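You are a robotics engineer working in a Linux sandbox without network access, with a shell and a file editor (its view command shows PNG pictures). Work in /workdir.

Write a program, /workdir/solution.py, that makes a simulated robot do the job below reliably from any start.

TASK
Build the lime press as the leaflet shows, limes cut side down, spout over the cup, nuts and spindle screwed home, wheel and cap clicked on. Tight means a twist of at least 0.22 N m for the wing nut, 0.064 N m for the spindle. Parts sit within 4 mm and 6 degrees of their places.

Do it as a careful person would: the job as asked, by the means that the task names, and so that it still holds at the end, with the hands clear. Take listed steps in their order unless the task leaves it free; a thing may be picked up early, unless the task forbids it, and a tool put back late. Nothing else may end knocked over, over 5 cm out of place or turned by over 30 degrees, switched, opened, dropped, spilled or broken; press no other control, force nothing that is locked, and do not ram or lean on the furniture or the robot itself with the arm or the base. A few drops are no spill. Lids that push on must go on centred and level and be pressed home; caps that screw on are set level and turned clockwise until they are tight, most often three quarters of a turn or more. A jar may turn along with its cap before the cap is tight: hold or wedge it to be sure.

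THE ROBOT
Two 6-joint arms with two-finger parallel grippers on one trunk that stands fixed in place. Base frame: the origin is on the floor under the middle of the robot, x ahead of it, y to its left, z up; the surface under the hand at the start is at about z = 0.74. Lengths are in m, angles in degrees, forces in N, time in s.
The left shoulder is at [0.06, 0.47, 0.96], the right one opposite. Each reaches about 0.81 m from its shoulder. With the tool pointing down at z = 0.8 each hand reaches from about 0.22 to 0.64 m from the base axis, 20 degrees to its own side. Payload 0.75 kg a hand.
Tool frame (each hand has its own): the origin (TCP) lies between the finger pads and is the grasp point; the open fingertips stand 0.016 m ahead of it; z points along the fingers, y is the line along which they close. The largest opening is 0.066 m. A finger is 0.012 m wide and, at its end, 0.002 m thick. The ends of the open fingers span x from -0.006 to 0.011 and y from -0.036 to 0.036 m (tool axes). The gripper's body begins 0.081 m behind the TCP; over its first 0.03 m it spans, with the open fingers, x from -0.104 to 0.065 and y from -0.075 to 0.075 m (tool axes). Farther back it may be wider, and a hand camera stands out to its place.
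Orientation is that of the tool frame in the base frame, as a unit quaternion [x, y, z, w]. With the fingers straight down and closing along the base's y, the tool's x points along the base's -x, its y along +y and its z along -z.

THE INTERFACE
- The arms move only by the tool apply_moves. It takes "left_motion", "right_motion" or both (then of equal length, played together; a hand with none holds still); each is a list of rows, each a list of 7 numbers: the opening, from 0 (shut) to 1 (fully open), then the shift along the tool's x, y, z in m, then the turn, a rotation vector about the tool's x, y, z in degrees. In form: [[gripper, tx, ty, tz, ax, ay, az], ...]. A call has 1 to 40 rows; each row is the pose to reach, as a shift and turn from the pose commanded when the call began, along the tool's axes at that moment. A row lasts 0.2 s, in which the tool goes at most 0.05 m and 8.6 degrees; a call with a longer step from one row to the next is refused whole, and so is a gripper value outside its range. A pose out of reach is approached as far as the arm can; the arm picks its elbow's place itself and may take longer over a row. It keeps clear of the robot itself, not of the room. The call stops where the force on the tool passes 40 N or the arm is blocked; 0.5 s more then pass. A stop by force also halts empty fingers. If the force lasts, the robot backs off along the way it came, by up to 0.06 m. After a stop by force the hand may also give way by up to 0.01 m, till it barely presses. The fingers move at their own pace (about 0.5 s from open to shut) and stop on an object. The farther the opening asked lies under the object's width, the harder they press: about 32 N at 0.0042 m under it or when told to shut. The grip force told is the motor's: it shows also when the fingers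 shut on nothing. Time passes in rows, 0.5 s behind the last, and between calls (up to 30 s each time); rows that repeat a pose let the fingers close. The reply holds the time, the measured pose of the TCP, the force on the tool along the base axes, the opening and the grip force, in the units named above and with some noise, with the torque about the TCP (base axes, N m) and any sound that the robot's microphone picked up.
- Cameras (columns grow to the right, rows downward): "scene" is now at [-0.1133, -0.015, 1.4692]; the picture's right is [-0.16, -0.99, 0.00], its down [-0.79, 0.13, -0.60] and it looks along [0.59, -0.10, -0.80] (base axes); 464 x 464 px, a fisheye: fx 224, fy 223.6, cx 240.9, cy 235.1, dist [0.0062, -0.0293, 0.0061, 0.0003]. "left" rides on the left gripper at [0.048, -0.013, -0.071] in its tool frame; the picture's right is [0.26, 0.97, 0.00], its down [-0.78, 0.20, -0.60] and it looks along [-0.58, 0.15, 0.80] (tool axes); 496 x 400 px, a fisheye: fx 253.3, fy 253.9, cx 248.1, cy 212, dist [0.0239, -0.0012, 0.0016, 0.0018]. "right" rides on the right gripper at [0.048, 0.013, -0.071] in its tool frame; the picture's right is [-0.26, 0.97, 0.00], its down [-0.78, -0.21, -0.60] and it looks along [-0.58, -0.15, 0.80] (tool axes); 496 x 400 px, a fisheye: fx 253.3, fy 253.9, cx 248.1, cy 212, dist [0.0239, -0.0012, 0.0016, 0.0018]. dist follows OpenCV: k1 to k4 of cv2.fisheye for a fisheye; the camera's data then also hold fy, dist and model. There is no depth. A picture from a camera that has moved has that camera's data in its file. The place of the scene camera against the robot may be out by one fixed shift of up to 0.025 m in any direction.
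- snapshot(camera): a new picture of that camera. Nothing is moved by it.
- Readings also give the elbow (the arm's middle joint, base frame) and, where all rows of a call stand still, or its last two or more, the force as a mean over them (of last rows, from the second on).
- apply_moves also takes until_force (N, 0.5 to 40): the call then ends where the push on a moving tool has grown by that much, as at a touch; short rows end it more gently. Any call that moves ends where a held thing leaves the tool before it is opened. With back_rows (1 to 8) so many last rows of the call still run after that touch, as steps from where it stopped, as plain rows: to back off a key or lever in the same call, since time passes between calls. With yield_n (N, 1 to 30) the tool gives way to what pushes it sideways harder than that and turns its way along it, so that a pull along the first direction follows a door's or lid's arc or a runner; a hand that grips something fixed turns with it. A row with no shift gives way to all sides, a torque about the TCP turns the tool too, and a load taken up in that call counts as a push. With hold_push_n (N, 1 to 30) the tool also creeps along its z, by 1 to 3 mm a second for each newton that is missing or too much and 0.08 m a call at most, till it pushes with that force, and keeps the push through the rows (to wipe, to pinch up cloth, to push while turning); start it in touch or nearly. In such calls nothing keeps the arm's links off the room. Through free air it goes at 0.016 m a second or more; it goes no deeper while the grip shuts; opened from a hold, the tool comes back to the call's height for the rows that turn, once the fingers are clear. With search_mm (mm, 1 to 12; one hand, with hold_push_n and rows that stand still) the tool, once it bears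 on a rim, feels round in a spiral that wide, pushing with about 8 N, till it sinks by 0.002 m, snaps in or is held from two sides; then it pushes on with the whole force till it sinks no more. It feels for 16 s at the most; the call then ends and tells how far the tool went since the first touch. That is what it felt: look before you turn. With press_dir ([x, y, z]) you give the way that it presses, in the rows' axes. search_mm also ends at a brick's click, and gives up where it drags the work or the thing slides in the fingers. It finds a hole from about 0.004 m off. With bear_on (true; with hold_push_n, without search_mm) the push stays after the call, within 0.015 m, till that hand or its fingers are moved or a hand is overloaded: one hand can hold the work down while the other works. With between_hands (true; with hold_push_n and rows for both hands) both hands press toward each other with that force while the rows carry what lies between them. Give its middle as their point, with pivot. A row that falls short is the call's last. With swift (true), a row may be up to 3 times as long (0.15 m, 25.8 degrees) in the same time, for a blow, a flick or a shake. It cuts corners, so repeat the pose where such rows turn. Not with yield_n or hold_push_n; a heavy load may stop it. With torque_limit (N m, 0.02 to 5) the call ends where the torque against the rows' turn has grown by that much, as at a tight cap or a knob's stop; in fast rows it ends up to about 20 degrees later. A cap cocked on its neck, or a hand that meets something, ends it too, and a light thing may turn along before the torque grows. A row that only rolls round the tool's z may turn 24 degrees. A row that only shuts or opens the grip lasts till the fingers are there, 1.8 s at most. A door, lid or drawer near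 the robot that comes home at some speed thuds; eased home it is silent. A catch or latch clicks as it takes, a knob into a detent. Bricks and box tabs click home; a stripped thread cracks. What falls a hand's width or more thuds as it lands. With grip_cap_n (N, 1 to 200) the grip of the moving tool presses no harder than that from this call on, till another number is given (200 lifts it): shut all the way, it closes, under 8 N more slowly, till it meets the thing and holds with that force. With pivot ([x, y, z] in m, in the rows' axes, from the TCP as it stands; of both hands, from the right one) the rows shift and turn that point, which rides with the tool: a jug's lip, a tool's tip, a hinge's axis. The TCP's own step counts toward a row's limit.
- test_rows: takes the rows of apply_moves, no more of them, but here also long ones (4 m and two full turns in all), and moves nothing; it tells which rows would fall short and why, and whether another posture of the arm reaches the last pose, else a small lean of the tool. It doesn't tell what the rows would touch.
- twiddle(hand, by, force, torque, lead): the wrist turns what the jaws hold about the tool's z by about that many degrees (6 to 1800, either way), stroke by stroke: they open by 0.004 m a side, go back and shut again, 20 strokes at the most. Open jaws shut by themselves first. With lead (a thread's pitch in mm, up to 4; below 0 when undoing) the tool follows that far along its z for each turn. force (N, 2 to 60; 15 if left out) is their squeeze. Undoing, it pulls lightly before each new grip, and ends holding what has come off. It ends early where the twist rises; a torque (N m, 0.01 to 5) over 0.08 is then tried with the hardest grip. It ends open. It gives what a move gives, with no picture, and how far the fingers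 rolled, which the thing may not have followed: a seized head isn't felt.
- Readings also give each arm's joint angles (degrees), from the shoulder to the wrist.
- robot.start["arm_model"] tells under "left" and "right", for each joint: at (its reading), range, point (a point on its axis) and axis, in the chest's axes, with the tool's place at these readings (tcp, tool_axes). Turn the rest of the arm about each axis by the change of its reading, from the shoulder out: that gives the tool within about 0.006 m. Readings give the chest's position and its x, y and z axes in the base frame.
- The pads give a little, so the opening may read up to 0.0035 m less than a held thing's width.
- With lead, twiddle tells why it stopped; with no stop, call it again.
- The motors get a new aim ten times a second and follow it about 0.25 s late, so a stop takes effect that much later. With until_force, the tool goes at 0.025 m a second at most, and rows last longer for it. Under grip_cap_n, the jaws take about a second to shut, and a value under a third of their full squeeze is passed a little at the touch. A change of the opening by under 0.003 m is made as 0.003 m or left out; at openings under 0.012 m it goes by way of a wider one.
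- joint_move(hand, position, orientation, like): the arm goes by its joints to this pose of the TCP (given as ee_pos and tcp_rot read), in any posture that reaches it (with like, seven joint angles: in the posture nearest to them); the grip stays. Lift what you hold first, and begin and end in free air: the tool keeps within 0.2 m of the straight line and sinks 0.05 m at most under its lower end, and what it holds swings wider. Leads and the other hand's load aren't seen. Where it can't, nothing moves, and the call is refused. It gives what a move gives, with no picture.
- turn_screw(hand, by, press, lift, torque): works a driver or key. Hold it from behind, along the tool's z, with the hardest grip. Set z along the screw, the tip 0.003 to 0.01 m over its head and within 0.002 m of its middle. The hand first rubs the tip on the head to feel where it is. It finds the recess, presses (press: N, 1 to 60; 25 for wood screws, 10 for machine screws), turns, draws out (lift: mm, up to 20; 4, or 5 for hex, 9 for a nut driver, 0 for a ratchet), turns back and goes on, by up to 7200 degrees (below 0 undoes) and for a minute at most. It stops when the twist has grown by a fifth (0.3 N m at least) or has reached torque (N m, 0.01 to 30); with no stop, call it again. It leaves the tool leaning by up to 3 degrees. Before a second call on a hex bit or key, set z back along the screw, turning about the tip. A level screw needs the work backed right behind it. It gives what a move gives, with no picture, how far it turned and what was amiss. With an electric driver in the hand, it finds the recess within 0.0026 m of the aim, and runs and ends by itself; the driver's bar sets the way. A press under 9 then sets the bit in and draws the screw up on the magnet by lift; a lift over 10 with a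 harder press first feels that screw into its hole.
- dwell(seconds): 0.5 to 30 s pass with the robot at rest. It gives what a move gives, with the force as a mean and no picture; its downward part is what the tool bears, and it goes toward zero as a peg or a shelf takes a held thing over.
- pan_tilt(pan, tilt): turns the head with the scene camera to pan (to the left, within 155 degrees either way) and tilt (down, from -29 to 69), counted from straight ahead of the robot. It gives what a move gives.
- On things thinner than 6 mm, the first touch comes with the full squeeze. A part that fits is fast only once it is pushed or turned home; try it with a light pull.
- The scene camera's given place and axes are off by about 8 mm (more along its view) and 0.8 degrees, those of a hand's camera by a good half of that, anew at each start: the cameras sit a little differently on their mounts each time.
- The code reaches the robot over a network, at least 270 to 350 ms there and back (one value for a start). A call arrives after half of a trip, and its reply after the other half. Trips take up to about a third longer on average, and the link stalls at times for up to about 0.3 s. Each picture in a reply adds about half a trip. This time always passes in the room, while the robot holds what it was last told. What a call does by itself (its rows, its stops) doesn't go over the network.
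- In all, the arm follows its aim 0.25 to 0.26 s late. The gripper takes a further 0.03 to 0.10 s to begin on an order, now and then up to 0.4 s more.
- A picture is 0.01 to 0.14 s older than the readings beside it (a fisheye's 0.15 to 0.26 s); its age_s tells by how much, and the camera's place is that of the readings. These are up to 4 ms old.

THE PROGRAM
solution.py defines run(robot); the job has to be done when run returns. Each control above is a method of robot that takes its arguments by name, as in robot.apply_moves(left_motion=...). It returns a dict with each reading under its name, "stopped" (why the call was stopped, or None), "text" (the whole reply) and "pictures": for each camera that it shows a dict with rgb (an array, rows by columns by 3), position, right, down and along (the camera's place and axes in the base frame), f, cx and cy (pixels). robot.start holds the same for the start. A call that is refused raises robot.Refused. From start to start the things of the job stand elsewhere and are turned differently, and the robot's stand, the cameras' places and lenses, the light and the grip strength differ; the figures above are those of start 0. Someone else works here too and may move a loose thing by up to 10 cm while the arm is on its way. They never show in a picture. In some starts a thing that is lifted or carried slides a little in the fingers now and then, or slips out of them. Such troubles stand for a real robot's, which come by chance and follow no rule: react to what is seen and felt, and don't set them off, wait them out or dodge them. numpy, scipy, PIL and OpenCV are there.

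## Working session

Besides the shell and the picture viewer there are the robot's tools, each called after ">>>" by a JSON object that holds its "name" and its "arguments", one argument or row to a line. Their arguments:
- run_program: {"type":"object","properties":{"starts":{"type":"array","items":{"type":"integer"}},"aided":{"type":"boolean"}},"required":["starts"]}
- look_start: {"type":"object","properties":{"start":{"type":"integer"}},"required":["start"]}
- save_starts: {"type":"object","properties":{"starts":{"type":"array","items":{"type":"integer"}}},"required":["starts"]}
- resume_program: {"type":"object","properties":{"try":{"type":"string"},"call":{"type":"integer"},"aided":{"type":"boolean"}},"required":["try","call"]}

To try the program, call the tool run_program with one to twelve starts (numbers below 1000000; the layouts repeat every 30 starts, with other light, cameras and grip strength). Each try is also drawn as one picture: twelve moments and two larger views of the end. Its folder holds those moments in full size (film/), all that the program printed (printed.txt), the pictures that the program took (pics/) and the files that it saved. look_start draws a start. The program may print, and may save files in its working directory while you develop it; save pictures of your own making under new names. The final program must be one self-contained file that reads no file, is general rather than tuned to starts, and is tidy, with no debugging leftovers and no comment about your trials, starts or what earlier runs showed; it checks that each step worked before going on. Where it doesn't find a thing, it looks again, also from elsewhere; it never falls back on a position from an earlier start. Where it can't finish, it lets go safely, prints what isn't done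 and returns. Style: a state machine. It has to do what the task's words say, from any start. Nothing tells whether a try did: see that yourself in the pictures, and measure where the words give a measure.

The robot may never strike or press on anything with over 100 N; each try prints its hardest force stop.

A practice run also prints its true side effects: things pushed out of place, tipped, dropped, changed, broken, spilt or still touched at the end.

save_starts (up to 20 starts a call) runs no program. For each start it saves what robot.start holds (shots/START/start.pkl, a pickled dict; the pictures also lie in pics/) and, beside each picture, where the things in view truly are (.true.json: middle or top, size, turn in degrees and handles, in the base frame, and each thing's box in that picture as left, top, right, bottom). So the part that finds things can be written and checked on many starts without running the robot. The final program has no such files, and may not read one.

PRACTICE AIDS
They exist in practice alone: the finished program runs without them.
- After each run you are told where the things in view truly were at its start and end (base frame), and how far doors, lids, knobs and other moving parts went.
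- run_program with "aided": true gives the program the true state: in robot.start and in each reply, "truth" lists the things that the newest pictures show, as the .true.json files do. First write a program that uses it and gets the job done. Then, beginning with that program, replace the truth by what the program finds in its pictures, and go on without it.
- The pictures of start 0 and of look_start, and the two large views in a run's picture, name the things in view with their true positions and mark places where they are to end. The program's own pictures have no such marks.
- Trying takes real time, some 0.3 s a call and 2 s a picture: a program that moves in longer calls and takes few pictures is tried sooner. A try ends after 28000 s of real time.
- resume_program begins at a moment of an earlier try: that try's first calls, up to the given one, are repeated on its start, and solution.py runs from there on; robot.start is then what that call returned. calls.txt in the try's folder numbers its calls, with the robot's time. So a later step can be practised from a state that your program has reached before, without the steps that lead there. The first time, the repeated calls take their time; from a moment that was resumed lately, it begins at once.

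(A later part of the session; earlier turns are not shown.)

```bash
cd /workdir && cat src/70_cell.py src/55_grasps.py
```

```text
# ---------------------------------------------------------------- the work cell: moving and looking

SIGHT = unit(np.array([-0.3, 0, 0.95]))
SEEN = 0.2


def refit(thing, views, others, *spreads, upright=False):
    """Fits a thing anew to close views and gives the score. Of several spreads, a wider one has to fit clearly
    better; the first may take a thing to stand upright. A round thing keeps its turn about its axis."""
    near = [other for other in others if other is not thing
            and length(other.middle - thing.middle) < 0.08 + thing.kind.radius + other.kind.radius]
    starts = [thing.frame] * len(spreads)
    if thing.name == "lime":
        spreads = [spread * [1, 1, 1, 0.02, 0.02, 0.02] for spread in spreads]
    if upright and angle_between(thing.frame[:3, 2], Z) < 20 * DEG:
        starts[0] = pose(thing.middle, swung(thing.frame[:3, :3], Z)) @ pose(-thing.kind.middle)
    fits = [fit_pose(thing.kind, start, views, spread, near) for start, spread in zip(starts, spreads)]
    frame, score = fits[np.argmax([score - 0.025 * index for index, (_, score) in enumerate(fits)])]
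    if len(symmetries(thing.name)) > 2:
        frame[:3, :3] = swung(thing.frame[:3, :3], frame[:3, 2])
    thing.frame = frame
    return score


def settle(thing, others):
    """Levels a thing that seems a little tilted, and raises it if it seems sunk into what it lies on."""
    ups = (np.array(thing.kind.rests)[:, 2] @ symmetries(thing.name)[:, :3, :3]).reshape(-1, 3) @ thing.frame[:3, :3].T
    up = ups[ups[:, 2].argmax()]
    if angle_between(up, Z) < 15 * DEG:
        thing.frame = pose(thing.middle, swing(up, Z) @ thing.frame[:3, :3]) @ pose(-thing.kind.middle)
    thing.frame = shifted(thing.frame, np.clip(support_under(thing, others) - thing.points[:, 2].min(), 0, 0.008) * Z)


class Cell:
    """The arms and what is known of the things on the table."""

    def __init__(self, robot):
        self.robot = robot
        self.arms = [Arm(robot, "left"), Arm(robot, "right")]
        self.things, self.area = [], WORK_AREA.copy()
        self.held, self.in_hand, self.gripped = None, None, None

    def named(self, name):
        return [thing for thing in self.things if thing.name == name]

    @property
    def base(self):
        return self.named("base")[0]

    def besides(self, *things):
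        return [thing for thing in self.things if thing not in things]

    def terrain(self, *without):
        return Terrain(self.besides(self.held, *without), self.arms)

    def move(self, arm, path, **options):
        """Follows postures through free air; a stop or an emptied hand is trouble."""
        width = arm.opening
        stopped = arm.follow(path, **options)
        if self.held and arm.grip == 0:
            self.held.frame = arm.tool @ self.in_hand
            if arm.opening < max(width - 6 * MM, 0.8 * MM):
                dropped, self.held = self.held, None
                raise Lost(dropped)
        if stopped:
            raise Failed(f"the {arm.side} arm was stopped: {stopped}")

    def go(self, arm, tool, step=0.015, rest=2, level_first=False):
        self.move(arm, arm.line(arm.tool, tool, step, level_first), rest=rest)
        miss = (arm.tool - tool)[:3, 3]
        if arm.force[2] > 1.6 * BEARING and miss[2] > 2 * MM or rest and length(miss) > 13 * MM:
            raise Failed(f"the {arm.side} hand has met something")

    def ease(self, arm, tool, heights, within, step=0.002):
        """Comes down through heights (mm) over a pose in small steps, each of which corrects the one before."""
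        for height in heights:
            self.go(arm, shifted(tool, height * MM * Z), step, rest=1)
        for _ in range(4):
            if length((arm.tool - tool)[:2, 3]) < within or arm.force[2] > BEARING:
                break
            self.go(arm, shifted(tool, heights[-1] * MM * Z), step, rest=1)

    def touch(self, arm, tool, step=0.002, rest=2):
        """Moves toward a pose that something may be in the way of."""
        self.move(arm, arm.line(arm.intended, tool, step), rest=rest, free=False)

    def bear_down(self, arm, most, force=BEARING, step=2.5 * MM):
        """Lowers the hand in steps until it presses with a force, has sunk so far, or something has snapped on."""
        top = arm.tool
        for depth in np.arange(step, most + force / STIFFNESS, step):
            if arm.force[2] > force or arm.snapped or (top - arm.tool)[2, 3] > most:
                break
            self.touch(arm, shifted(top, -depth * Z), step / 2, rest=1)

    def lift(self, arm, least, step=0.01, rest=0):
        """Draws the hand up until it and its load are above whatever lies under them."""
        gap = self.terrain().gaps(carry(arm.tool, self.load(arm)), 1).min()
        low, rise = arm.tool[2, 3], np.clip(0.008 - gap, least, 0.11)
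        heights = np.linspace(low, low + rise, int(rise / step) + 2)[1:]
        self.move(arm, [raised(arm, arm.q, height) for height in heights], rest=rest)

    def load(self, arm):
        """Points of the hand and of what it holds, in the tool frame."""
        points = hand_points(arm.opening)
        if self.held and arm.grip == 0:
            surface = self.held.kind.points
            points = np.concatenate([points, carry(self.in_hand, surface[::len(surface) // 300 + 1])])
        return points

    @staticmethod
    def regain_aim(arm):
        """Makes the aim of an arm that was stopped known again, a little higher up."""
        if arm.adrift:
            arm.jump(raised(arm, arm.q, arm.tool[2, 3] + 0.008))

    def travel(self, arm, tool, alone=True):
        """Takes an arm to a tool pose over everything in the way, the other arm being parked first."""
        if alone:
            self.park(self.arms[arm is self.arms[0]])
        self.regain_aim(arm)
        self.move(arm, route(arm, arm.q, arm.solve(tool), self.terrain(), self.load(arm)), rest=3)

    def park(self, arm):
        if length(arm.tool[:3, 3] - parking(arm)[:3, 3]) > 0.03:
            self.travel(arm, parking(arm), alone=False)

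    def beside(self, arm, tool, rise):
        """A pose above a tool pose and to one side, for a second angle of view, with a free way across."""
        sides = np.array([(0, 0.03, 0), (0, -0.03, 0), (0.025, 0, 0), (-0.025, 0, 0), (0, 0, 0)]) @ tool[:3, :3].T
        terrain, points, options = self.terrain(), np.concatenate([self.load(arm), hand_points(0)]), []
        for side, extra in itertools.product(sides * [1, 1, 0], (0, 0.02, 0.045)):
            tools = shifted(tool, np.outer((1, 0.5, 0), side) + (rise + extra) * Z)
            q, cost = posture_cost(arm, tools, 0)
            if np.isfinite(cost).all():
                cramped = 40 / (terrain.room(arm, q, points).min() + 1.001)
                options.append((cost[0] + cramped + 100 * extra + 130 * (0.03 - length(side)), tools[0]))
        return min(options, key=lambda option: option[0], default=(0, tool))[1]

    def look_at(self, point, distance, count=2, avoid=()):
        """Pictures of a point, from directions that differ from each other and from those to avoid."""
        axes = pointing_down(np.arange(0, 360, 20)[:, None] * DEG, np.array([-20, -5, 10, 25, 40]) * DEG)
        axes, terrain, options = axes.reshape(-1, 3, 3), self.terrain(), []
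        for arm, farther in itertools.product(self.arms, (0, 0.05, 0.1)):
            tools = pose(point - axes @ (SIGHT * (distance + farther) + arm.mount[:3, 3]), axes)
            q, cost = posture_cost(arm, tools, 0)
            able = np.flatnonzero(np.isfinite(cost))
            for index in able[terrain.room(arm, q[able], hand_points(FULL_OPENING)) == MARGINS[-1]]:
                line = point + np.linspace(0.015, distance + farther, 60)[:, None] * -(axes[index] @ SIGHT)
                options.append((cost[index] + 30 * farther + 4 * (terrain.gaps(line).min() < 0), arm, tools[index]))
        views, rays = [], list(avoid)
        while options and len(views) < count:
            _, arm, tool = min(options, key=lambda option: option[0] + sum(
                8 * max(1 - angle_between(option[2][:3, :3] @ SIGHT, ray) / (40 * DEG), 0) for ray in rays))
            options = [option for option in options if option[1] is arm]
            arm.grip = 1.0
            self.travel(arm, tool)
            views.append(arm.look())
            rays.append(tool[:3, :3] @ SIGHT)
        return views

    def inspect(self, thing):
        """Finds from near by how a thing lies that is about at its known place; tells whether it is there."""
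        views = self.look_at(thing.middle, 0.13 + thing.kind.radius)
        if views:
            thing.score = judge(thing, views, self.things)
        if views and thing.score < SURE and thing.kind.small:
            thing.score = explore(thing, views, self.things)
        return thing.score > SURE

    def sight_spout(self, pan):
        """Finds from some way off how the pan lies and where its spout points."""
        views = self.look_at(carry(pan.frame, np.array([0.085, 0, 0.026])), 0.2)
        if refit(pan, views, self.things, freedom(4, 1.5, 0.5, 3), freedom(8, 6, 5, 3), upright=True) > SEEN:
            aim_spout(pan, views)
        if refit(pan, views, self.things, freedom(1.5, 1, 0.5, 3)) < SEEN:
            raise Lost(pan)
        return views

    def track_press(self, views, spread):
        """Fits the base anew and takes what is built on it along; a held part may hide too much of it for that."""
        base, built = self.base, [thing for thing in self.things if thing.seat]
        before = base.frame
        if refit(base, views, self.besides(self.held), spread) < SEEN:
            base.frame = before
            if not self.held and not built:
                raise Lost(base)
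        for thing in built:
            thing.frame = base.frame @ inverse(before) @ thing.frame

    def look_past_held(self, arm):
        """A picture, by which it is fitted how the held thing lies in the hand."""
        thing, view = self.held, arm.look()
        thing.frame = view.tool @ self.gripped
        axes, lever = view.tool[:3, :3], thing.middle - carry(view.tool, np.array([PAD_MIDDLE, 0, 10]) * MM)
        about_pads = np.block([[axes, np.cross(axes.T, lever).T], [0 * axes, axes]]) * np.repeat([MM, DEG], 3)
        spreads = about_pads * (2.5, 1.2, 1.5, 2, 3, 2.5), about_pads * (7, 2, 7, 6, 20, 8)
        thing.score = refit(thing, [view], [], *spreads)
        if thing.score > SEEN:
            self.in_hand = inverse(view.tool) @ thing.frame
            slide = self.in_hand @ inverse(self.gripped)
            if length(slide[:3, 3]) > 3.5 * MM or length(rotation_vector(slide[:3, :3])) > 5 * DEG:
                self.gripped = self.in_hand
        thing.frame = view.tool @ self.in_hand
        view.load = [Thing(thing.name, thing.frame)]
        return view


def parking(arm):
    return pose((0.3, 0.4 * arm.sign, 1.03), pointing_down())


def move_both(arms, paths):
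    """Takes both arms along tool poses together."""
    rows = {}
    for arm, tools in zip(arms, paths):
        aims = arm.aims_for(arm.solve(np.array([*tools, tools[-1], tools[-1]])))
        rows[f"{arm.side}_motion"] = arm.rows(arm.tool_at(arm.aim), arm.tool_at(np.array(aims)))
        arm.aim = aims[-1]
    reply = arms[0].robot.apply_moves(**rows)
    for arm in arms:
        arm.take_reading(reply)
        if reply["stopped"]:
            arm.lose_aim()
    return reply["stopped"]


# ---------------------------------------------------------------- grasps and seats

PAD_MIDDLE, FINGER_END = 3.2, 16
SLIGHT = (0, -10, 10, -20, 20, -30, 30, -40, 40, 50)
SIDEWAYS = tuple(sign * lean for lean in (50, 70, 90, 110, 130, 140) for sign in (-1, 1))
ALL_ROUND = (0, -15, 15, -30, 30, -40, 40, -60, 60, *SIDEWAYS)


@dataclass(eq=False)
class Grasp:
    """The tool's pose in a part's frame, the width between the pads, the cost of using the grasp at all and the
    cost of seating the part with it."""
    tool: np.ndarray
    width: float
    cost: float
    seating: float

    def holds(self, arm, within):
        """Whether an arm's shut fingers stand about as far apart as they should."""
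        return abs(arm.opening + 1.5 * MM - self.width) < within and arm.opening > 0.5 * MM


def pinches(at, width, depth, leans, seating=30, yaws=(0,), cost=0.0, roll=0, pad=PAD_MIDDLE):
    """Grasps about a point of a part (mm), the fingertips a depth beyond it; the part can be seated with those
    that lean no more than the given angle."""
    return [Grasp(pose(axes=turn(Z, yaw * DEG))
                  @ pose(np.array(at) * MM, turn(Y, roll * DEG) @ turn(Z, np.sign(roll) * np.pi / 2)
                         @ pointing_down(0, lean * DEG))
                  @ pose(np.array([-pad, 0, depth - FINGER_END]) * MM),
                  width * MM, cost, (lean / 25) ** 2 if abs(lean) <= seating else np.inf)
            for lean in leans for yaw in yaws]


def wall_pinches(radius, height, width, depth, yaws):
    return [grasp for side in (1, -1) for grasp in pinches(
        (0, side * radius, height), width, depth, SLIGHT, yaws=[yaw - side * 90 for yaw in yaws])]


def end_pinches(height, depth, leans, over_axis=0.0):
    """Grasps of a lying part by its two end faces."""
    flip = pose((PAD_MIDDLE * MM, 0, 0), turn(Z, np.pi)) @ pose((-PAD_MIDDLE * MM, 0, 0))
    grasps = pinches((over_axis, 0, height / 2), height, depth, leans, -1, cost=1 + over_axis / 2, roll=90)
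    return grasps + [Grasp(grasp.tool @ flip, grasp.width, grasp.cost, np.inf) for grasp in grasps]


def skew_pinches(at, width, depth, skew):
    """Grasps of a lying part that are turned to either side of square."""
    return [Grasp(pose(np.array(at) * [1, side, 1] * MM, turn(X, side * skew * DEG)) @ grasp.tool, width * MM, 3, np.inf)
            for side in (1, -1) for grasp in pinches((0, 0, 0), width, depth, (40, 55, 125, 140, -40, -55, -125, -140))]


GRASPS = {
    "cup": pinches((0, 0, 32), 50.5, 6, ALL_ROUND),
    "strainer": pinches((0, 0, 18), 55, 5.5, SLIGHT),
    "pan": wall_pinches(74.5, 22, 2.7, 8, range(40, 321, 20)),
    "ring": wall_pinches(57.5, 41, 3.5, 10, [0]),
    "sieve": pinches((0, 0, 16), 11, 8, SLIGHT),
    "lime": pinches((0, 0, 7), 44, 3, (0, -12, 12, -25, 25, -38, 38, 50)),
    "plate": pinches((0, 0, 27), 23, 9, SLIGHT),
    "sleeve": (pinches((0, 0, 39), 17.8, 8, SLIGHT, 10) + pinches((0, 0, 36), 17.8, 4, ALL_ROUND[5:], -1)
               + pinches((0, 0, 14), 17.8, 4, SIDEWAYS, -1) + end_pinches(50, 6, (0, -20, 20, -40, 40, -50, 50))),
    "crossbar": pinches((0, 0, 9), 30, 6, SLIGHT, 10, [90]),
    "washer": pinches((0, 0, 1.5), 21.2, 1.5, SLIGHT[:7], 10),
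    "nut": (pinches((0, 0, 6.5), 16.9, 4.5, SLIGHT[:7], 0, [90], pad=1) + pinches((0, 0, 16), 39, 4, ALL_ROUND, -1)
            + skew_pinches((0, 0.85, 12.5), 38, 5.5, 20) + end_pinches(11.3, 5, (0, -20, 20))
            + end_pinches(11.3, 3, (-35, 35, -50, 50), 5.5)),
    "spindle": (pinches((0, 0, 55), 28, 4, [0], pad=1) + pinches((0, 0, 53.5), 28, 10, ALL_ROUND[3:], 50)
                + pinches((0, 0, 76), 9.2, 5, SIDEWAYS, -1, cost=1.5)
                + pinches((0, 0, 30), 13.8, 5, SIDEWAYS, -1, cost=1) + pinches((0, 0, 12), 13.8, 4, SIDEWAYS, -1, cost=2)),
    "wheel": pinches((0, 0, 8), 55.8, 5, SLIGHT, 10),
    "cap": pinches((0, 0, 9), 18, 5, ALL_ROUND, 10),
}


def is_free(grasp, kind):
    """Whether nothing of a part but the place that is gripped comes against the fingers."""
    x, y, z = carry(inverse(grasp.tool), kind.points).T / MM
    back = FINGER_END - z
    beside = (back > 0) & (x > -1.3 - 0.38 * back) & (x < 9 + 0.27 * back) & (np.abs(y) < grasp.width / MM / 2 + 25)
    return (np.abs(y) - 0.1 * back)[beside].max() < grasp.width / MM / 2 + 1.2


GRASPS = {name: [grasp for grasp in grasps if is_free(grasp, KINDS[name])] for name, grasps in GRASPS.items()}
GRASPS["spout"] = pinches((92, 0, 19), 27.4, 5, SLIGHT, yaws=(0, 180))


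def symmetries(name):
    """The turns of a part's frame that leave the part as it is."""
    count = {"base": 1, "pan": 1, "spout": 1, "crossbar": 2, "nut": 2}.get(name, 24)
    return pose(axes=turn(Z, np.arange(count) * 2 * np.pi / count))


@dataclass(eq=False)
class Seat:
    """Where a part belongs (mm, in the base's frame), how far above that it begins to go in, its play there, how
    far above its place it is let go, and the part that it goes into, if that isn't the base."""
    name: str
    place: tuple
    entry: float
    play: float
    release: float = 0
    guide: str = None

    def on(self, base):
        return base.frame @ pose(np.array(self.place) * MM)

    def offset(self, thing, base):
        """Where a thing is, in mm from its place."""
        return (inverse(self.on(base)) @ thing.frame)[:3, 3] / MM


@dataclass
class Thread:
    """The pitch of a threaded part, the twist that it is tightened to, the turn of a stroke, the most strokes that it
    can take, and how wide the fingers open to go back."""
    pitch: float
    tight: float
    sweep: float
    strokes: int
    opening: float


THREADS = {"nut": Thread(1.25 * MM, 0.22, 180 * DEG, 22, 50 * MM),
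           "spindle": Thread(4 * MM, 0.11, 280 * DEG, 12, 42 * MM)}
PUSH_FITS = {"wheel": 30, "cap": 19}
POSTS = (-POST_SPAN, POST_SPAN)
SEATS = [Seat("cup", (CUP_AHEAD, 0, 15), 4, 1.5), Seat("strainer", (CUP_AHEAD, 0, 44), 11, 2, guide="cup"),
         Seat("pan", (0, 0, 66), 6, 1.2), Seat("ring", (0, 0, 76), 7, 1.6, guide="pan"),
         Seat("sieve", (0, 0, 76), 50, 1.8, guide="ring"),
         *[Seat("lime", turn(Z, yaw * DEG) @ (30, 0, 80), 8, 2, 2, "ring") for yaw in (0, 120, 240)],
         Seat("plate", (0, 0, 105.6), 20.4, 1.8, guide="ring"),
         *[Seat("sleeve", (0, y, 112), 83, 0.8) for y in POSTS], Seat("crossbar", (0, 0, 162), 33, 0.9),
         *[Seat("washer", (0, y, 178), 17, 0.8, 2) for y in POSTS],
         *[Seat("nut", (0, y, 181), 14, 0.8, 10) for y in POSTS],
         Seat("spindle", (0, 0, 148.3), 33.7, 1.2, 28, "crossbar"),
         Seat("wheel", (0, 0, 209.8), 26.5, 0.8, guide="crossbar"), Seat("cap", (0, 0, 227.3), 9.3, 0.8, guide="wheel")]
```

```bash
cd /workdir && cat src/16_parts.py src/40_fit.py src/20_view.py
```

```text
# ---------------------------------------------------------------- the parts, in mm, each as it stands when built in

POST_SPAN, CUP_AHEAD = 93.8, 111.5
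WING = [(8.0, 1.5), (17.9, 8.2), (19.6, 16.9), (15.7, 23.0), (11.1, 21.0), (8.0, 12.0)]
FLAT = np.array([[0, 0, 1.0], [1, 0, 0], [0, 1, 0]])

BASE_OUTLINE = [(-65.6, -112.4), (35, -112.4), (149.6, -39.4), (149.6, 39.4), (35, 112.4), (-65.6, 112.4)]
DOME = [(22.4 * abs(np.cos(a)) ** 0.92, 25.6 * np.sin(a) ** 0.92) for a in np.linspace(0, np.pi / 2, 12)]
SPOUT = [block((75, 103), ys, zs) for ys, zs in (((-13.7, 13.7), (7, 10)), ((-13.7, -11.6), (10, 23)),
                                                 ((11.6, 13.7), (10, 23)))]
STUDS = [lathe([(2.4, 10), (2.4, 15.5), (0, 15.5)], turn(Z, yaw * DEG) @ (63.3, 0, 0)) for yaw in range(30, 360, 60)]


class Kind(Shape):
    """A kind of thing: its colour, the height of its plainest outline, the sweep of turns in which it looks
    different when upright, and the other ways it may lie, each as a tilt and a spin about its axis."""

    def __init__(self, colour, level, sweep, *lofts, rests=(), spacing=2.5):
        super().__init__(*lofts, spacing=spacing * MM)
        self.colour, self.level, self.sweep, self.small = colour, level * MM, sweep * DEG, self.radius < 0.05
        self.rests = [turn(Y, tilt * DEG) @ turn(Z, spin * DEG) for tilt, spin in ((0, 0), *rests)]

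    def resting(self, axes, place, support=TABLE):
        """The frame with these axes that lies on a level support, its middle over a place."""
        middle = axes @ self.middle
        return pose((*(place[:2] - middle[:2]), support - (self.corners @ axes[2]).min()), axes)


KINDS = {
    "base": Kind("green", 16, 360, slab(rounded(BASE_OUTLINE, 25), 5, 12.3),
                 lathe([(0, 15), (46.8, 15), (46.8, 72), (41, 72), (41, 66), (0, 66)]),
                 tube(24.5, 29, 15, 19, (CUP_AHEAD, 0, 0)), block((0, 5), (0, 5), (0, 5)),
                 *[lathe([(0, 15), (8.65, 15), (8.65, 112), (3.75, 112), (3.75, 195), (0, 195)], (0, y, 0))
                   for y in (-POST_SPAN, POST_SPAN)], spacing=3),
    "leaflet": Kind("paper", 8, 70, slab([(0, 0), (195, 0), (135, 265), (1, 4)], -210, 210, turn(X, np.pi / 2)),
                    spacing=5),
    "rack": Kind("wood", 8, 360, block((-55, 55), (-140, 140), (0, 8)), tube(7.5, 15.5, 8, 40, (24, 110, 0)),
                 *[lathe([(0, 8), (3.2, 8), (3.2, 22), (0, 22)], (25, y, 0)) for y in (0, 50)],
                 *[block((-46, -6), (y - 4, y + 4), (8, 16)) for y in (-18, -60)], spacing=3),
    "board": Kind("white", 8, 180, block((-38, 38), (-95, 95), (0, 8)), spacing=3),
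    "pan": Kind("steel", 28, 0, lathe([(0, 0), (40, 0), (40, 7), (75.8, 7), (75.8, 9.8), (0, 9.8)]),
                open_tube(73.1, 75.8, 9.8, 28, 9.1), *SPOUT, *STUDS, spacing=3),
    "ring": Kind("steel", 50, 0, tube(55.8, 59.2, 0, 50), spacing=3),
    "plate": Kind("green", 4, 0, lathe([(0, 0), (53.6, 0), (53.6, 5.5), (15.7, 5.8), (11.8, 12), (11.3, 39), (0, 39)])),
    "sieve": Kind("brass", 4, 0, lathe([(0, 0), (53.8, 0), (53.8, 3.5), (5.5, 3.5), (5.5, 24), (0, 24)])),
    "crossbar": Kind("green", 16, 180, block((-15, 15), (-110, 110), (0, 16)), tube(7.6, 14.1, 16, 19.7),
                     *[tube(4.69, 4.7, 16, 16.01, (0, y, 0)) for y in (-POST_SPAN, POST_SPAN)]),
    "lime": Kind("lime", 8, 0, lathe([(0, 0), *DOME]), spacing=2),
    "wheel": Kind("black", 16, 0, tube(20.9, 27.9, 1, 14.5), tube(5.4, 11, 0, 16), spacing=2),
    "strainer": Kind("black", 28, 0, lathe([(15, 0), (16, 0), (21, 11), (27.5, 11), (27.5, 23), (26, 23),
                                            (26, 12.3), (20.2, 12.3), (15, 0)]), spacing=2),
    "cup": Kind("steel", 40, 0, lathe([(0, 0), (22.8, 0), (25.8, 40), (24.8, 40), (21.8, 1.5), (0, 1.5)]), spacing=2),
    "cap": Kind("red", 16, 0, lathe([(5.2, 0), (9, 0), (9, 13.5), (5, 18), (0, 18)]), spacing=1),
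    "sleeve": Kind("brass", 50, 0, tube(4.4, 8.9, 0, 50), rests=[(90, 0)], spacing=1.5),
    "washer": Kind("steel", 16, 0, tube(4.4, 10.6, 0, 3), spacing=1),
    "spindle": Kind("steel", 16, 0, lathe([(0, 0), (3.6, 0), (6.9, 3.7), (6.9, 46), (14, 46), (14, 61), (4.6, 61),
                                           (4.6, 88), (0, 88)]), rests=[(85, 0)], spacing=1.5),
    "nut": Kind("steel", 16, 180, tube(4.3, 8.45, 0, 11.3), slab(WING, -1.7, 1.7, FLAT),
                slab(WING, -1.7, 1.7, turn(Z, np.pi) @ FLAT), rests=[(90, 0)], spacing=1),
}
COUNTS = {"lime": 3, "sleeve": 2, "washer": 2, "nut": 2}
FIXTURES = ("leaflet", "rack", "board")


@dataclass(eq=False)
class Thing:
    name: str
    frame: np.ndarray
    score: float = 0.0
    seat: object = None

    @property
    def kind(self):
        return KINDS[self.name]

    @property
    def middle(self):
        return carry(self.frame, self.kind.middle)

    @property
    def points(self):
        return carry(self.frame, self.kind.points)


# ---------------------------------------------------------------- fitting shapes to pictures

def hidden_by(things, eye, points):
    hidden = np.zeros(len(points), bool)
    for thing in things:
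        back = inverse(thing.frame)
        hidden |= thing.kind.hides(carry(back, eye), carry(back, points))
    return hidden


def seen_edges(shape, frame, view, blockers=(), most=260):
    """Where a placed shape's edges show: their points, pixels and normals in the picture."""
    eye = carry(inverse(frame), view.eye)
    local, steps = shape.outline(eye)
    points = carry(frame, local)
    pixels = view.pixels(points)
    along = view.pixels(carry(frame, local + 0.1 * steps)) - pixels
    run = np.cumsum(10 * length(along) * view.shows(pixels))
    kept = np.diff(np.floor(run / max(1.5, run.max(initial=0) / most / 1.3)), prepend=0) > 0
    kept[kept] = ~shape.hides(eye, local[kept])
    kept[kept] = ~hidden_by([*blockers, *view.load], view.eye, points[kept])
    return points[kept], pixels[kept], unit(along[kept])[:, ::-1] * [-1, 1]


class Probe:
    """The edges that views should show of a placed shape, and how they shift with a small move of it."""

    def __init__(self, shape, frame, views, blockers, most=260):
        self.frame, self.pivot, self.scans, slopes = frame, carry(frame, shape.middle), [], [np.zeros((0, 6))]
        for view in views:
            points, pixels, normals = seen_edges(shape, frame, view, blockers, most)
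            if len(points):
                shift = ((view.pixels(points + 1e-4 * np.eye(3)[:, None]) - pixels) * normals).sum(-1).T / 1e-4
                slopes.append(np.hstack([shift, np.cross(points - self.pivot, shift)]))
                self.scans.append((view, pixels, normals))
        self.slope = np.concatenate(slopes)

    def strength(self, offsets):
        return np.concatenate([view.edge_strength(pixels, normals, offsets) for view, pixels, normals in self.scans])

    def moved(self, step):
        return pose(self.pivot) @ twist(step) @ pose(-self.pivot) @ self.frame

    def best_move(self, spread, tries=1200):
        """Of many random moves within a spread (6 x n), the one that puts the most edges on edges, and its merit."""
        draws = np.random.default_rng(0).uniform(-1, 1, (spread.shape[1], tries))
        draws[:, 0] = 0
        shifts = (self.slope @ spread).astype(np.float32) @ draws.astype(np.float32)
        reach = float(np.clip(np.percentile(np.abs(shifts[:, :50]).max(1), 90), 2, 60))
        strength = self.strength(np.linspace(-reach, reach, 2 * int(reach) + 21)).astype(np.float32)
        count = strength.shape[1]
        strength = cv2.GaussianBlur(strength, (0, 1), count / 30) - cv2.GaussianBlur(strength, (0, 1), count / 8)
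        index = np.clip((shifts / reach + 1) * (count - 1) / 2 + 0.5, 0, count - 1).astype(np.int32)
        merit = np.take_along_axis(strength, index, 1).sum(0) / (len(index) + 15)
        return spread @ draws[:, merit.argmax()], merit.max()

    def refined(self, spread, gone):
        """The move onto the nearest edges and their agreement with it; gone is the move made so far."""
        offsets = np.arange(-3, 3.01, 0.2)
        strength = self.strength(offsets)
        peaks = np.where((strength >= np.roll(strength, 1, 1)) & (strength > np.roll(strength, -1, 1)), strength, 0)
        peaks[:, [0, -1]] = 0
        slope, x = self.slope @ spread, np.zeros(spread.shape[1])
        made = np.linalg.lstsq(spread, gone, rcond=None)[0]
        for window in (1.5, 1.2, 1.0, 0.8, 0.7, 0.7):
            votes = peaks * np.exp(-0.5 * ((offsets - (slope @ x)[:, None]) / window) ** 2)
            weighted = slope.T * votes.max(1) ** 2
            doubt = 2 + 0.08 * (votes.max(1) ** 2).sum()
            x = np.linalg.solve(weighted @ slope + doubt * np.eye(len(x)),
                                weighted @ offsets[votes.argmax(1)] - doubt * made)
        return spread @ x, votes.max(1)


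def freedom(shift, lift, tilt, spin):
    """How far a thing may be from where it is thought: sideways and up in mm, tilted and spun in degrees."""
    return np.diag([shift * MM, shift * MM, lift * MM, tilt * DEG, tilt * DEG, spin * DEG])


def fit_pose(shape, frame, views, spread, blockers=(), search=(1, 0.4, 0.15)):
    """Moves a placed shape, within a spread, onto the views' edges; gives its frame and a score from 0 to 1."""
    gone, agreement = np.zeros(6), [0]
    for share in (*search, None, None):
        probe = Probe(shape, frame, views, blockers, 260 if share is None else 120)
        if len(probe.slope) < 12:
            return frame, 0.0
        if share is None:
            step, agreement = probe.refined(spread, gone)
        else:
            step, _ = probe.best_move(spread * share)
        frame, gone = probe.moved(step), gone + step
    return frame, float(np.sum(agreement) / (len(agreement) + 15))


# ---------------------------------------------------------------- pictures

def given_camera(picture):
    axes = np.column_stack([picture["right"], picture["down"], picture["along"]])
    return pose(picture["position"], Rotation.from_matrix(axes).as_matrix())


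def above(value, limit, width):
    """A soft step from 0 to 1."""
    return np.clip(0.5 + (value - limit) / width, 0, 1)


def tints(image, window):
    """How well each pixel fits each colour, from 0 to 1; the window spans the surroundings, in pixels."""
    image = np.clip(image, 0, 255).astype(np.uint8)
    red, green, blue = np.log(image + np.float32(8)).transpose(2, 0, 1)
    usual = np.log(cv2.medianBlur(image, window | 1) + np.float32(8)).transpose(2, 0, 1)
    warm, yellow, dark = red - green, green - blue, usual[0] - red
    unlike = np.maximum(above(dark, 0.14, 0.16), above(usual[0] - usual[2] - red + blue, 0.14, 0.16))
    greenish, dull = above(-warm, 0.08, 0.15), above(0.17, np.abs(warm - 0.13), 0.1) * above(-yellow, -0.45, 0.2)
    return {"green": greenish * above(-yellow, -0.85, 0.3), "lime": greenish * above(yellow, 0.8, 0.3),
            "red": above(warm, 0.7, 0.3), "brass": above(warm, 0.03, 0.1) * above(yellow, 0.95, 0.4),
            "black": dull * above(dark, 0.6, 0.5), "steel": dull * unlike,
            "wood": above(warm, 0.14, 0.1) * above(yellow, 0.48, 0.2),
            "white": above(-yellow, -0.1, 0.1) * above(red, 5.2, 0.3),
            "paper": above(-warm, -0.1, 0.08) * above(-yellow, -0.3, 0.15) * (1 - greenish)}


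def edge_tensor(image):
    """The colour gradient's structure tensor (xx, xy, yy), scaled by the brightness around."""
    image = cv2.GaussianBlur(image.astype(np.float32), (0, 0), 0.6)
    scale = 1 / (cv2.GaussianBlur(image.mean(2), (0, 0), 4) + 60)
    across, down = (cv2.Scharr(image, -1, *order) / 32 * scale[..., None] for order in ((1, 0), (0, 1)))
    return np.stack([(across * across).mean(2), (across * down).mean(2), (down * down).mean(2)], -1)


class View:
    """A fisheye picture with the pose of its camera."""

    def __init__(self, picture, arm=None):
        self.rgb = np.asarray(picture["rgb"], np.uint8)
        self.focal = np.array([picture["f"], picture["fy"]])
        self.centre = np.array([picture["cx"], picture["cy"]])
        self.dist = np.array(picture["dist"])
        self.arm, self.frame, self.load = arm, given_camera(picture), []
        if arm:
            self.motor, self.opening = arm.motor.copy(), arm.opening
            self.locate()

    def locate(self):
        self.tool = self.arm.tool_at(self.arm.true_angles(self.motor))
        self.frame = self.tool @ self.arm.mount

    @property
    def eye(self):
        return self.frame[:3, 3]

    def stretch(self, angle):
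        square, k = angle * angle, self.dist
        return 1 + square * (k[0] + square * (k[1] + square * (k[2] + square * k[3])))

    def pixels(self, points, frame=None):
        frame = self.frame if frame is None else frame
        local = (points - frame[:3, 3]) @ frame[:3, :3]
        across = np.hypot(local[..., 0], local[..., 1]) + 1e-12
        angle = np.minimum(np.arctan2(across, local[..., 2]), 1.5)
        return self.centre + self.focal * local[..., :2] * (angle * self.stretch(angle) / across)[..., None]

    def local_rays(self, pixels):
        flat = (pixels - self.centre) / self.focal
        bent = angle = length(flat)
        for _ in range(5):
            angle = bent / self.stretch(angle)
        return np.concatenate([unit(flat) * np.sin(angle)[..., None], np.cos(angle)[..., None]], -1)

    def on_level(self, pixels, height):
        rays = self.local_rays(np.asarray(pixels, float)) @ self.frame[:3, :3].T
        return self.eye + rays * (height - self.eye[2]) / np.minimum(rays[..., 2:], -1e-3)

    def sample(self, image, pixels):
        """Bilinear values of an image at pixels of shape (rows, columns, 2)."""
        return cv2.remap(image, pixels.astype(np.float32), None, cv2.INTER_LINEAR)

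    @cached_property
    def gradients(self):
        return edge_tensor(self.rgb)

    @cached_property
    def tints(self):
        return tints(self.rgb, 71)

    def edge_strength(self, pixels, normals, offsets):
        """From 0 to 1, how plain an edge runs across each normal at each offset along it."""
        scan = pixels[:, None] + normals[:, None] * offsets[:, None]
        xx, xy, yy = cv2.split(cv2.remap(self.gradients, scan.astype(np.float32), None, cv2.INTER_CUBIC))
        nx, ny = normals.T[..., None]
        across = np.maximum(nx * nx * xx + 2 * nx * ny * xy + ny * ny * yy, 0)
        strength = np.maximum(np.sqrt(across) - np.sqrt(np.maximum(xx + yy - across, 0)), 0)
        return strength / (strength + 0.03)

    def shows(self, pixels):
        columns, rows = np.clip(np.round(pixels), 0, np.array(self.clear_mask.shape[::-1]) - 1).astype(int).T
        return self.clear_mask[rows, columns] > 0

    @cached_property
    def clear_mask(self):
        """Where neither the lens's rim nor a finger is."""
        rows, columns = self.rgb.shape[:2]
        mask = np.zeros((rows, columns), np.uint8)
        cv2.circle(mask, tuple(np.round(self.centre).astype(int).tolist()), int(self.focal[0] * 1.06), 1, -1)
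        mask[:2] = mask[-2:] = mask[:, :2] = mask[:, -2:] = 0
        if self.arm:
            cover = np.zeros_like(mask)
            for side, piece in itertools.product((1, -1), FINGER_PIECES):
                corners = on_finger(piece, side, self.opening)
                dense = np.concatenate([np.linspace(a, b, 6) for a, b in itertools.combinations(corners, 2)])
                cv2.fillConvexPoly(cover, cv2.convexHull(self.pixels(dense, self.arm.mount).astype(np.int32)), 1)
            mask[cv2.dilate(cover, np.ones((5, 5), np.uint8)) > 0] = 0
        return mask


# Finger outlines in mm and tool axes, y counted from the fingertip's inner face.
FINGER_EDGES = [[(-1.27, -0.05, 16), (-25.21, 6.66, -50)],
                [(9.0, 0, 16), (-1.27, -0.05, 16)],
                [(8.38, 2.25, 16), (16.67, 19.92, -25)]]
FINGER_PIECES = [[(-1.3, 0, 16), (9, 0, 16), (8.4, 2.3, 16), (-1.3, 2.3, 16), (-29, 7.7, -60), (-29, 24, -60),
                  (21, 5.5, -40), (19.5, 26, -40)],
                 [(21, 5.5, -40), (19.5, 26, -40), (33, 7, -52), (33, 26, -52), (33, 7.5, -66), (33, 26, -66),
                  (-29, 7.7, -60), (-29, 26, -60), (0, 9, -90), (0, 26, -90)]]


def on_finger(points_mm, side, opening):
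    return (np.array(points_mm) * MM + [0, opening / 2, 0]) * [1, side, 1]
```

```bash
cd /workdir && cat src/60_plan.py
```

```text
# ---------------------------------------------------------------- keeping clear

def skin(sections, spacing):
    """Points (m) on a solid given in mm by its cross-sections: z, least and most x, least and most y."""
    sections, points = np.array(sections, float), []
    for z in np.linspace(sections[0, 0], sections[-1, 0], int(np.ptp(sections[:, 0]) / spacing) + 2):
        x0, x1, y0, y1 = (np.interp(-z, -sections[:, 0], column) for column in sections[:, 1:].T)
        xs, ys = (np.linspace(low, high, int((high - low) / 9) + 2) for low, high in ((x0, x1), (y0, y1)))
        points += [(x, y, z) for x in xs for y in ys if z == sections[0, 0] or x in (x0, x1) or y in (y0, y1)]
    return np.array(points) * MM


FINGER = skin([(16, -1.3, 9, 0, 2.3), (-36, -21, 23, 5, 25), (-50, -26, 28, 6, 26), (-70, -23, 23, 6, 26)], 6)
GRIPPER = np.concatenate([skin(sections, 12) for sections in (
    [(-70, -26, 26, -80, 80), (-104, -26, 26, -80, 80)], [(-68, 30, 62, -27, 27), (-82, 30, 70, -27, 27)],
    [(-91, -95, -30, -27, 27), (-108, -109, -30, -27, 27), (-135, -111, -30, -27, 27)],
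    [(-128, -38, 38, -38, 38), (-210, -38, 38, -38, 38)])])
MARGINS = np.array([0, 2, 4, 7, 11, 18])
TALLEST_LOOSE = 0.045
MAP_CORNER, MAP_SIZE = np.array([0, -0.85]), (960, 1800)


def hand_points(opening):
    finger = FINGER + [0, opening / 2, 0]
    return np.concatenate([finger, finger * [1, -1, 1], GRIPPER])


def map_cells(points):
    return tuple(np.clip((points[..., k] - MAP_CORNER[k]) / MM + 0.5, 0, MAP_SIZE[k] - 1).astype(np.int32)
                 for k in range(2))


def height_map(things):
    """The height of the things over the table in cells of a millimetre, in steps of a tenth."""
    heights = np.zeros(MAP_SIZE, np.int16)
    for thing in things:
        points = np.concatenate([thing.points, carry(thing.frame, thing.kind.edge_points)])
        own, cells = np.zeros_like(heights), map_cells(points)
        np.maximum.at(own, cells, ((points[:, 2] - TABLE) / MM * 10).astype(np.int16))
        window = tuple(slice(max(cell.min() - 35, 0), cell.max() + 35) for cell in cells)
        kernel = np.ones((int(3 * thing.kind.spacing / MM) | 1,) * 2, np.uint8)
        heights[window] = np.maximum(heights[window], cv2.morphologyEx(own[window], cv2.MORPH_CLOSE, kernel))
    return heights


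def widened(image, by):
    return cv2.dilate(image, cv2.getStructuringElement(cv2.MORPH_ELLIPSE, (2 * by + 1, 2 * by + 1)))


class Terrain:
    """What stands on the table and the robot's own trunk, as height maps widened by several margins."""

    def __init__(self, things, arms):
        heights = height_map(things)
        heights[:175] = np.maximum(heights[:175], 1050)
        for arm in arms:
            cv2.circle(heights, tuple(int(cell) for cell in map_cells(arm.shoulder)[::-1]), 110, 2700, -1)
        self.maps = [heights]
        for step in np.diff(MARGINS):
            self.maps.append(widened(self.maps[-1], int(step)))

    def gaps(self, points, level=0):
        """How high points are over what lies under them."""
        return points[..., 2] - TABLE - self.maps[level][map_cells(points)] * (MM / 10)

    def room(self, arm, q, points):
        """The widest margin (mm) that points riding on the tool have in each posture, or -1."""
        elbow, wrist, _, tools = chain(arm.shoulder, q)
        along, across = np.array(list(itertools.product(np.linspace(0, 0.6, 8), (-0.025, 0, 0.025)))).T[..., None]
        sideways = unit(np.cross(elbow - wrist, Z))
        forearm = wrist[:, None] + along * (elbow - wrist)[:, None] + across * sideways[:, None] - 0.05 * Z
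        room = np.full(len(q), -1)
        for first in range(0, len(q), 1000):
            left = np.arange(first, min(first + 1000, len(q)))
            left = left[self.gaps(forearm[left], -1).min(1) > 0]
            placed = carry(tools[left].astype(np.float32), points).astype(np.float32)
            for level, margin in enumerate(MARGINS):
                clear = self.gaps(placed, level).min(1, initial=1) > -1.2 * MM
                left, placed = left[clear], placed[clear]
                room[left] = margin
        return room


def raised(arm, q, height):
    """The posture with the tool at a height, drawn toward the shoulder as far as the reach demands."""
    tool = arm.tool_at(q)
    tool[2, 3] = max(height, tool[2, 3])
    wrist = tool[:3, 3] - HAND * tool[:3, 2] - arm.shoulder
    most = np.sqrt(max(max(WRIST_REACH, length(chain(arm.shoulder, q)[1] - arm.shoulder)) ** 2 - wrist[2] ** 2, 0))
    tool[:2, 3] -= unit(wrist[:2]) * max(length(wrist[:2]) - most, 0)
    up = arm.solve(tool)
    up[5] = q[5] + wrap(up[5] - q[5])
    return np.clip(up, np.minimum(JOINT_LOW, q), np.maximum(JOINT_HIGH, q))


def joint_line(arm, start, end, step=0.028):
    """Postures between two, the first left out."""
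    tools = arm.tool_at(np.linspace(start, end, 9))
    way = length(np.diff(tools[:, :3, 3], axis=0)).sum()
    spin = length(rotation_vector(np.swapaxes(tools[:-1, :3, :3], 1, 2) @ tools[1:, :3, :3])).sum()
    return np.linspace(start, end, int(max(way / step, spin / (7 * DEG))) + 2)[1:]


def route(arm, start, goal, terrain, points):
    """Postures that take points riding on the tool up, over whatever is in the way, and down to a goal."""
    heights = [arm.tool_at(q)[2, 3] for q in (start, goal)]
    for level in max(heights) + np.array([0, 0.025, 0.05, 0.08, 0.11, 0.15, 0.19, 0.24, 0.3]):
        up, down = ([raised(arm, q, z) for z in np.linspace(low, level, int((level - low) / 0.025) + 2)]
                    for q, low in zip((start, goal), heights))
        if np.isnan([up[-1], down[-1]]).any():
            break
        across = joint_line(arm, up[-1], down[-1], 0.015)
        swept_points = carry(arm.tool_at(across), points)
        lowest = terrain.gaps(swept_points, -1).min()
        if len(across) > 5:
            lowest = min(lowest, swept_points[..., 2].min() - TABLE - TALLEST_LOOSE)
        if lowest > 14 * MM and terrain.room(arm, np.array([*up[3:], *across, *down[1:]]), points).min() >= 0:
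            rise, fall = (leg[1:] if level > low + 2 * MM else [] for leg, low in zip((up, down), heights))
            return np.array([*rise, *rise[-1:], *joint_line(arm, up[-1], down[-1]), *fall[::-1], goal])
    raise Failed(f"the {arm.side} arm has no free way")


# ---------------------------------------------------------------- planning transfers

FINGER_GAP, TIGHT_GAP, RELEASE_GAP = 7 * MM, 3.5 * MM, 2 * MM


def opening_for(grasp, gap=FINGER_GAP):
    return min(grasp.width + 2 * gap, FULL_OPENING)


def posture_cost(arm, tools, rise):
    """How awkward it is for an arm to come down by a height onto tool poses."""
    q, above_q = arm.solve(tools), arm.solve(shifted(tools, rise * Z))
    margin = np.minimum(joint_margin(q), joint_margin(above_q)) / DEG
    lean = angle_between(tools[..., :3, 2], -Z) / DEG
    cost = (np.maximum(20 - margin, 0) / 10) ** 2 + (lean / 40) ** 2 + (q[..., 3] / 1.5) ** 2 + (q[..., 5] / 4) ** 2
    return q, np.where(margin > 2, cost, np.inf)


def grasp_costs(arm, name, frames, terrain, gap=TIGHT_GAP, rise=0.04):
    """For each frame of a part and each grasp, the least cost over the part's symmetries, and that symmetry."""
    grasps = GRASPS[name]
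    tools = frames[:, None, None] @ symmetries(name)[:, None] @ np.array([grasp.tool for grasp in grasps])
    costs = np.full(tools.shape[:3], np.inf)
    slant = np.abs(tools[..., 2, 1])
    usable = (tools[..., 2, 2] < -0.45) & (slant < np.where(np.arange(len(frames)) == 0, 0.75, 0.1)[:, None, None])
    for index, grasp in enumerate(grasps):
        chosen = usable[:, :, index]
        q, cost = posture_cost(arm, tools[:, :, index][chosen], rise)
        able = np.isfinite(cost)
        room = terrain.room(arm, q[able], hand_points(opening_for(grasp, gap)))
        cost[able] += np.where(room < 0, np.inf, 16 / (room + 2.0))
        costs[:, :, index][chosen] = cost + grasp.cost + (slant[:, :, index][chosen] / 0.3) ** 2
    return costs.min(1), costs.argmin(1)


def staging_frames(thing, arms, taken, area):
    """Ways to put a thing down for a while: where both arms reach, near the building arm, and near the thing."""
    kind, taken = thing.kind, taken.copy()
    (x0, x1), (y0, y1) = map_cells(area)
    taken[:x0] = taken[x1:] = taken[:, :y0] = taken[:, y1:] = True
    free = cv2.distanceTransform((~taken).astype(np.uint8), cv2.DIST_L2, 3) * MM
    spots = np.array(list(itertools.product(*[np.arange(low, high, 0.02) for low, high in area.T])))
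    shapes = []
    for rest in kind.rests[thing.name == "spindle":]:
        sweep = 2 * np.pi / (len(symmetries(thing.name)) if rest[2, 2] > 0.99 else 1)
        shapes += [kind.resting(turn(Z, yaw) @ rest, np.zeros(2))
                   for yaw in np.arange(0, sweep - DEG, min(sweep / 12, 30 * DEG) if sweep > 1 else 1)]
    shapes, shifts = np.array(shapes), np.column_stack([spots, np.zeros(len(spots))])
    outlines = carry(shapes, kind.points[::len(kind.points) // 120 + 1])
    spare = np.array([free[map_cells(outline + shifts[:, None])].min(1) for outline in outlines])
    roomiest = np.where(spare.max(0) > 0.013, np.minimum(spare.max(0), 0.04), -np.inf)
    reach = np.array([length(spots - arm.shoulder[:2]) for arm in arms])
    away, chosen = length(spots - thing.middle[:2]), set()
    for rank, count in ((reach.max(0), 7), (np.abs(reach[0] - 0.42) + 0.3 * away, 4),
                        (away + np.maximum(reach.min(0) - 0.5, 0), 3)):
        rank = rank - 1.5 * roomiest
        for _ in range(count):
            chosen.add(index := rank.argmin())
            rank[length(spots - spots[index]) < 0.03] += 1
    frames = [shifted(shape, shifts[index]) for index in chosen for shape in shapes[spare[:, index] > 0.013]]
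    return np.array(frames).reshape(-1, 4, 4)


@dataclass
class Transfer:
    """One arm takes a thing by a grasp and puts it down; the turns pick among the thing's symmetries."""
    arm: Arm
    thing: Thing
    seat: Seat = None
    grasp: Grasp = None
    start_turn: np.ndarray = field(default_factory=pose)
    end_turn: np.ndarray = field(default_factory=pose)
    goal: np.ndarray = None


def plan_transfer(thing, seat, base, arms, terrain, staging, mishaps, at_once=True):
    """The first of the cheapest transfers that bring a thing to its seat, by way of staging frames if need be."""
    name, grasps, turns = thing.name, GRASPS[thing.name], symmetries(thing.name)
    frames = np.concatenate([thing.frame[None], staging])
    seating = np.array([grasp.seating for grasp in grasps])
    goal = seat.on(base)
    last, last_turn = grasp_costs(arms[0], name, shifted(goal, Z * seat.release * MM)[None], terrain, RELEASE_GAP,
                                  (25 + seat.entry - seat.release) * MM)
    last = last[0] + seating if at_once else seating
    costs, best_turns = zip(*[grasp_costs(arm, name, frames, terrain) for arm in arms])
    for arm, cost in zip(arms, costs):
        cost += [3 * mishaps[arm, grasp] for grasp in grasps]
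    direct = costs[0] + last
    remaining = direct.min(1)
    moves = np.array([(cost[:, None] + cost).min(-1) for cost in costs]) + 5
    moves += 2 * length(frames[:, None, :3, 3] - frames[:, :3, 3])
    moves[:, :, 0] = np.inf
    for _ in range(2):
        remaining = np.minimum(remaining, (moves + remaining).min((0, 2)))
    first = moves[:, 0] + remaining
    if at_once and direct[0].min() <= first.min() and np.isfinite(direct[0].min()):
        g = direct[0].argmin()
        return Transfer(arms[0], thing, seat, grasps[g], turns[best_turns[0][0, g]], turns[last_turn[0, g]])
    if not np.isfinite(first.min()):
        raise Lost(thing, "can't be brought to its place as it seems to lie")
    a, f = np.unravel_index(first.argmin(), first.shape)
    g = (costs[a][0] + costs[a][f]).argmin()
    start_turn, goal = turns[best_turns[a][0, g]], frames[f] @ turns[best_turns[a][f, g]]
    return Transfer(arms[a], thing, None, grasps[g], start_turn, goal=goal)


def plan_put_down(transfer, terrain, frames):
    """The transfer that sets a thing, held as it is, on the handiest of some frames."""
    arm, name = transfer.arm, transfer.thing.name
    costs, turns = (table[:, GRASPS[name].index(transfer.grasp)] for table in grasp_costs(arm, name, frames, terrain))
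    best = (costs + 10 * length(frames[:, :3, 3] - arm.tool[:3, 3])).argmin()
    if not np.isfinite(costs[best]):
        raise Failed(f"there is no place to put the {name} down")
    return replace(transfer, seat=None, goal=frames[best] @ symmetries(name)[turns[best]])


# ---------------------------------------------------------------- planning where the base stands

ROD_HOLD = 168


def base_awkwardness(frames, arm):
    """How far the building arm is from easy reach of a base; infinite where it can't work on it."""
    spots = carry(frames, np.array([(0, 0, 0), (0, -POST_SPAN, 0), (0, POST_SPAN, 0), (CUP_AHEAD, 0, 0)]) * MM)
    reach = length(spots[..., :2] - arm.shoulder[:2])
    spare = np.minimum(np.array([0.515, 0.53, 0.53, 0.57]) - reach, reach - 0.27).min(-1)
    return np.where(spare > 0, (np.maximum(0.05 - spare, 0) / 0.02) ** 2, np.inf)


def slide(start, end, count=12):
    """Frames of the base on its way over the table."""
    share = np.linspace(0, 1, count)
    spin = wrap(bearing(end[:3, 0]) - bearing(start[:3, 0]))
    return pose(start[:3, 3] + share[:, None] * (end - start)[:3, 3], turn(Z, share * spin) @ start[:3, :3])


def swept(frames, points):
    """Which points the base's plate passes over on its way, with a margin that grows along it."""
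    corners = np.array(rounded(BASE_OUTLINE, 25))[::3] * MM
    normals = unit(np.roll(corners, -1, 0) - corners)[:, ::-1] * [1, -1]
    inside = np.zeros(len(points), bool)
    for back, margin in zip(inverse(frames), np.linspace(4 * MM, 18 * MM, len(frames))):
        inside |= (carry(back, points)[:, :2] @ normals.T - (corners * normals).sum(1)).max(1) < margin
    return inside


def swept_cells(frames):
    cells = np.argwhere(np.ones((MAP_SIZE[0] // 4, MAP_SIZE[1] // 4))) * 4 * MM + MAP_CORNER + 2 * MM
    inside = swept(frames, np.column_stack([cells, np.full(len(cells), TABLE)]))
    return np.kron(inside.reshape(MAP_SIZE[0] // 4, -1), np.ones((4, 4), bool))


def rod_holds(frames, arms, terrain):
    """The cost, and for each arm the tool's pose in the base's frame, of the best two-handed hold along a way."""
    options = []
    for arm in arms:
        holds = np.array([pose((0, y * MM, 0)) @ grasp.tool for y in POSTS
                          for grasp in pinches((0, 0, ROD_HOLD), 7.6, 8, (35, 45, 55), yaws=range(0, 360, 15))])
        q, cost = posture_cost(arm, frames[::len(frames) // 4, None] @ holds, 0.045)
        cost = cost.max(0)
        for index in np.flatnonzero(np.isfinite(cost)):
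            if terrain.room(arm, q[:, index], hand_points(0.03)).min() < MARGINS[-2]:
                cost[index] = np.inf
        options.append([(cost[index], holds[index]) for index in np.argsort(cost)[:12] if np.isfinite(cost[index])])
    hand = hand_points(0.03)[::6]
    for (a, first), (b, second) in sorted(itertools.product(*options), key=lambda pair: pair[0][0] + pair[1][0]):
        if length(carry(first, hand)[:, None] - carry(second, hand)).min() > 0.035:
            return a + b, (first, second)
    return np.inf, None


def plan_drag(base, things, arms, area):
    """Frames that take the base to where the left arm can build on it, with the least to clear out of the way."""
    grid = np.array(list(itertools.product(np.arange(0.28, 0.6, 0.015), np.arange(0, 0.4, 0.015),
                                           np.arange(-90, 91, 10) * DEG)))
    ends = pose(np.column_stack([grid[:, :2], np.full(len(grid), base.frame[2, 3])]),
                turn(Z, grid[:, 2]) @ base.frame[:3, :3])
    rods = carry(ends, np.array([(0, y, 0) for y in POSTS]) * MM)
    stretch = np.maximum(length(rods[..., :2] - arms[1].shoulder[:2]).min(1) - 0.67, 0)
    crowding = np.maximum(0.115 - rods[..., 1].min(1), 0)
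    cost = (base_awkwardness(ends, arms[0]) + (stretch / 0.025) ** 2 + (crowding / 0.025) ** 2
            + 12 * length(grid[:, :2] - base.frame[:2, 3]) + 1.5 * grid[:, 2] ** 2)
    cost[carry(ends, base.kind.corners[::9])[..., 0].min(1) < area[0, 0] - 0.005] = np.inf
    others = [thing for thing in things if thing is not base]
    outlines = [thing.points[::len(thing.points) // 150 + 1] for thing in others]
    owners = np.repeat(np.arange(len(others)), [len(outline) for outline in outlines])
    tolls = np.array([np.inf if thing.name in FIXTURES else 2 for thing in others])
    tried = [index for index in np.argsort(cost)[:500] if np.isfinite(cost[index])]
    for index in tried:
        cost[index] += tolls[np.unique(owners[swept(slide(base.frame, ends[index]), np.concatenate(outlines))])].sum()
    terrain = Terrain([thing for thing in others if thing.name in FIXTURES], arms)
    for index in sorted(tried, key=lambda index: cost[index])[:40]:
        frames = slide(base.frame, ends[index])
        if np.isfinite(cost[index]) and rod_holds(frames, arms, terrain)[0] < 9:
            return frames
    raise Failed("there is no way to bring the base within reach")
```

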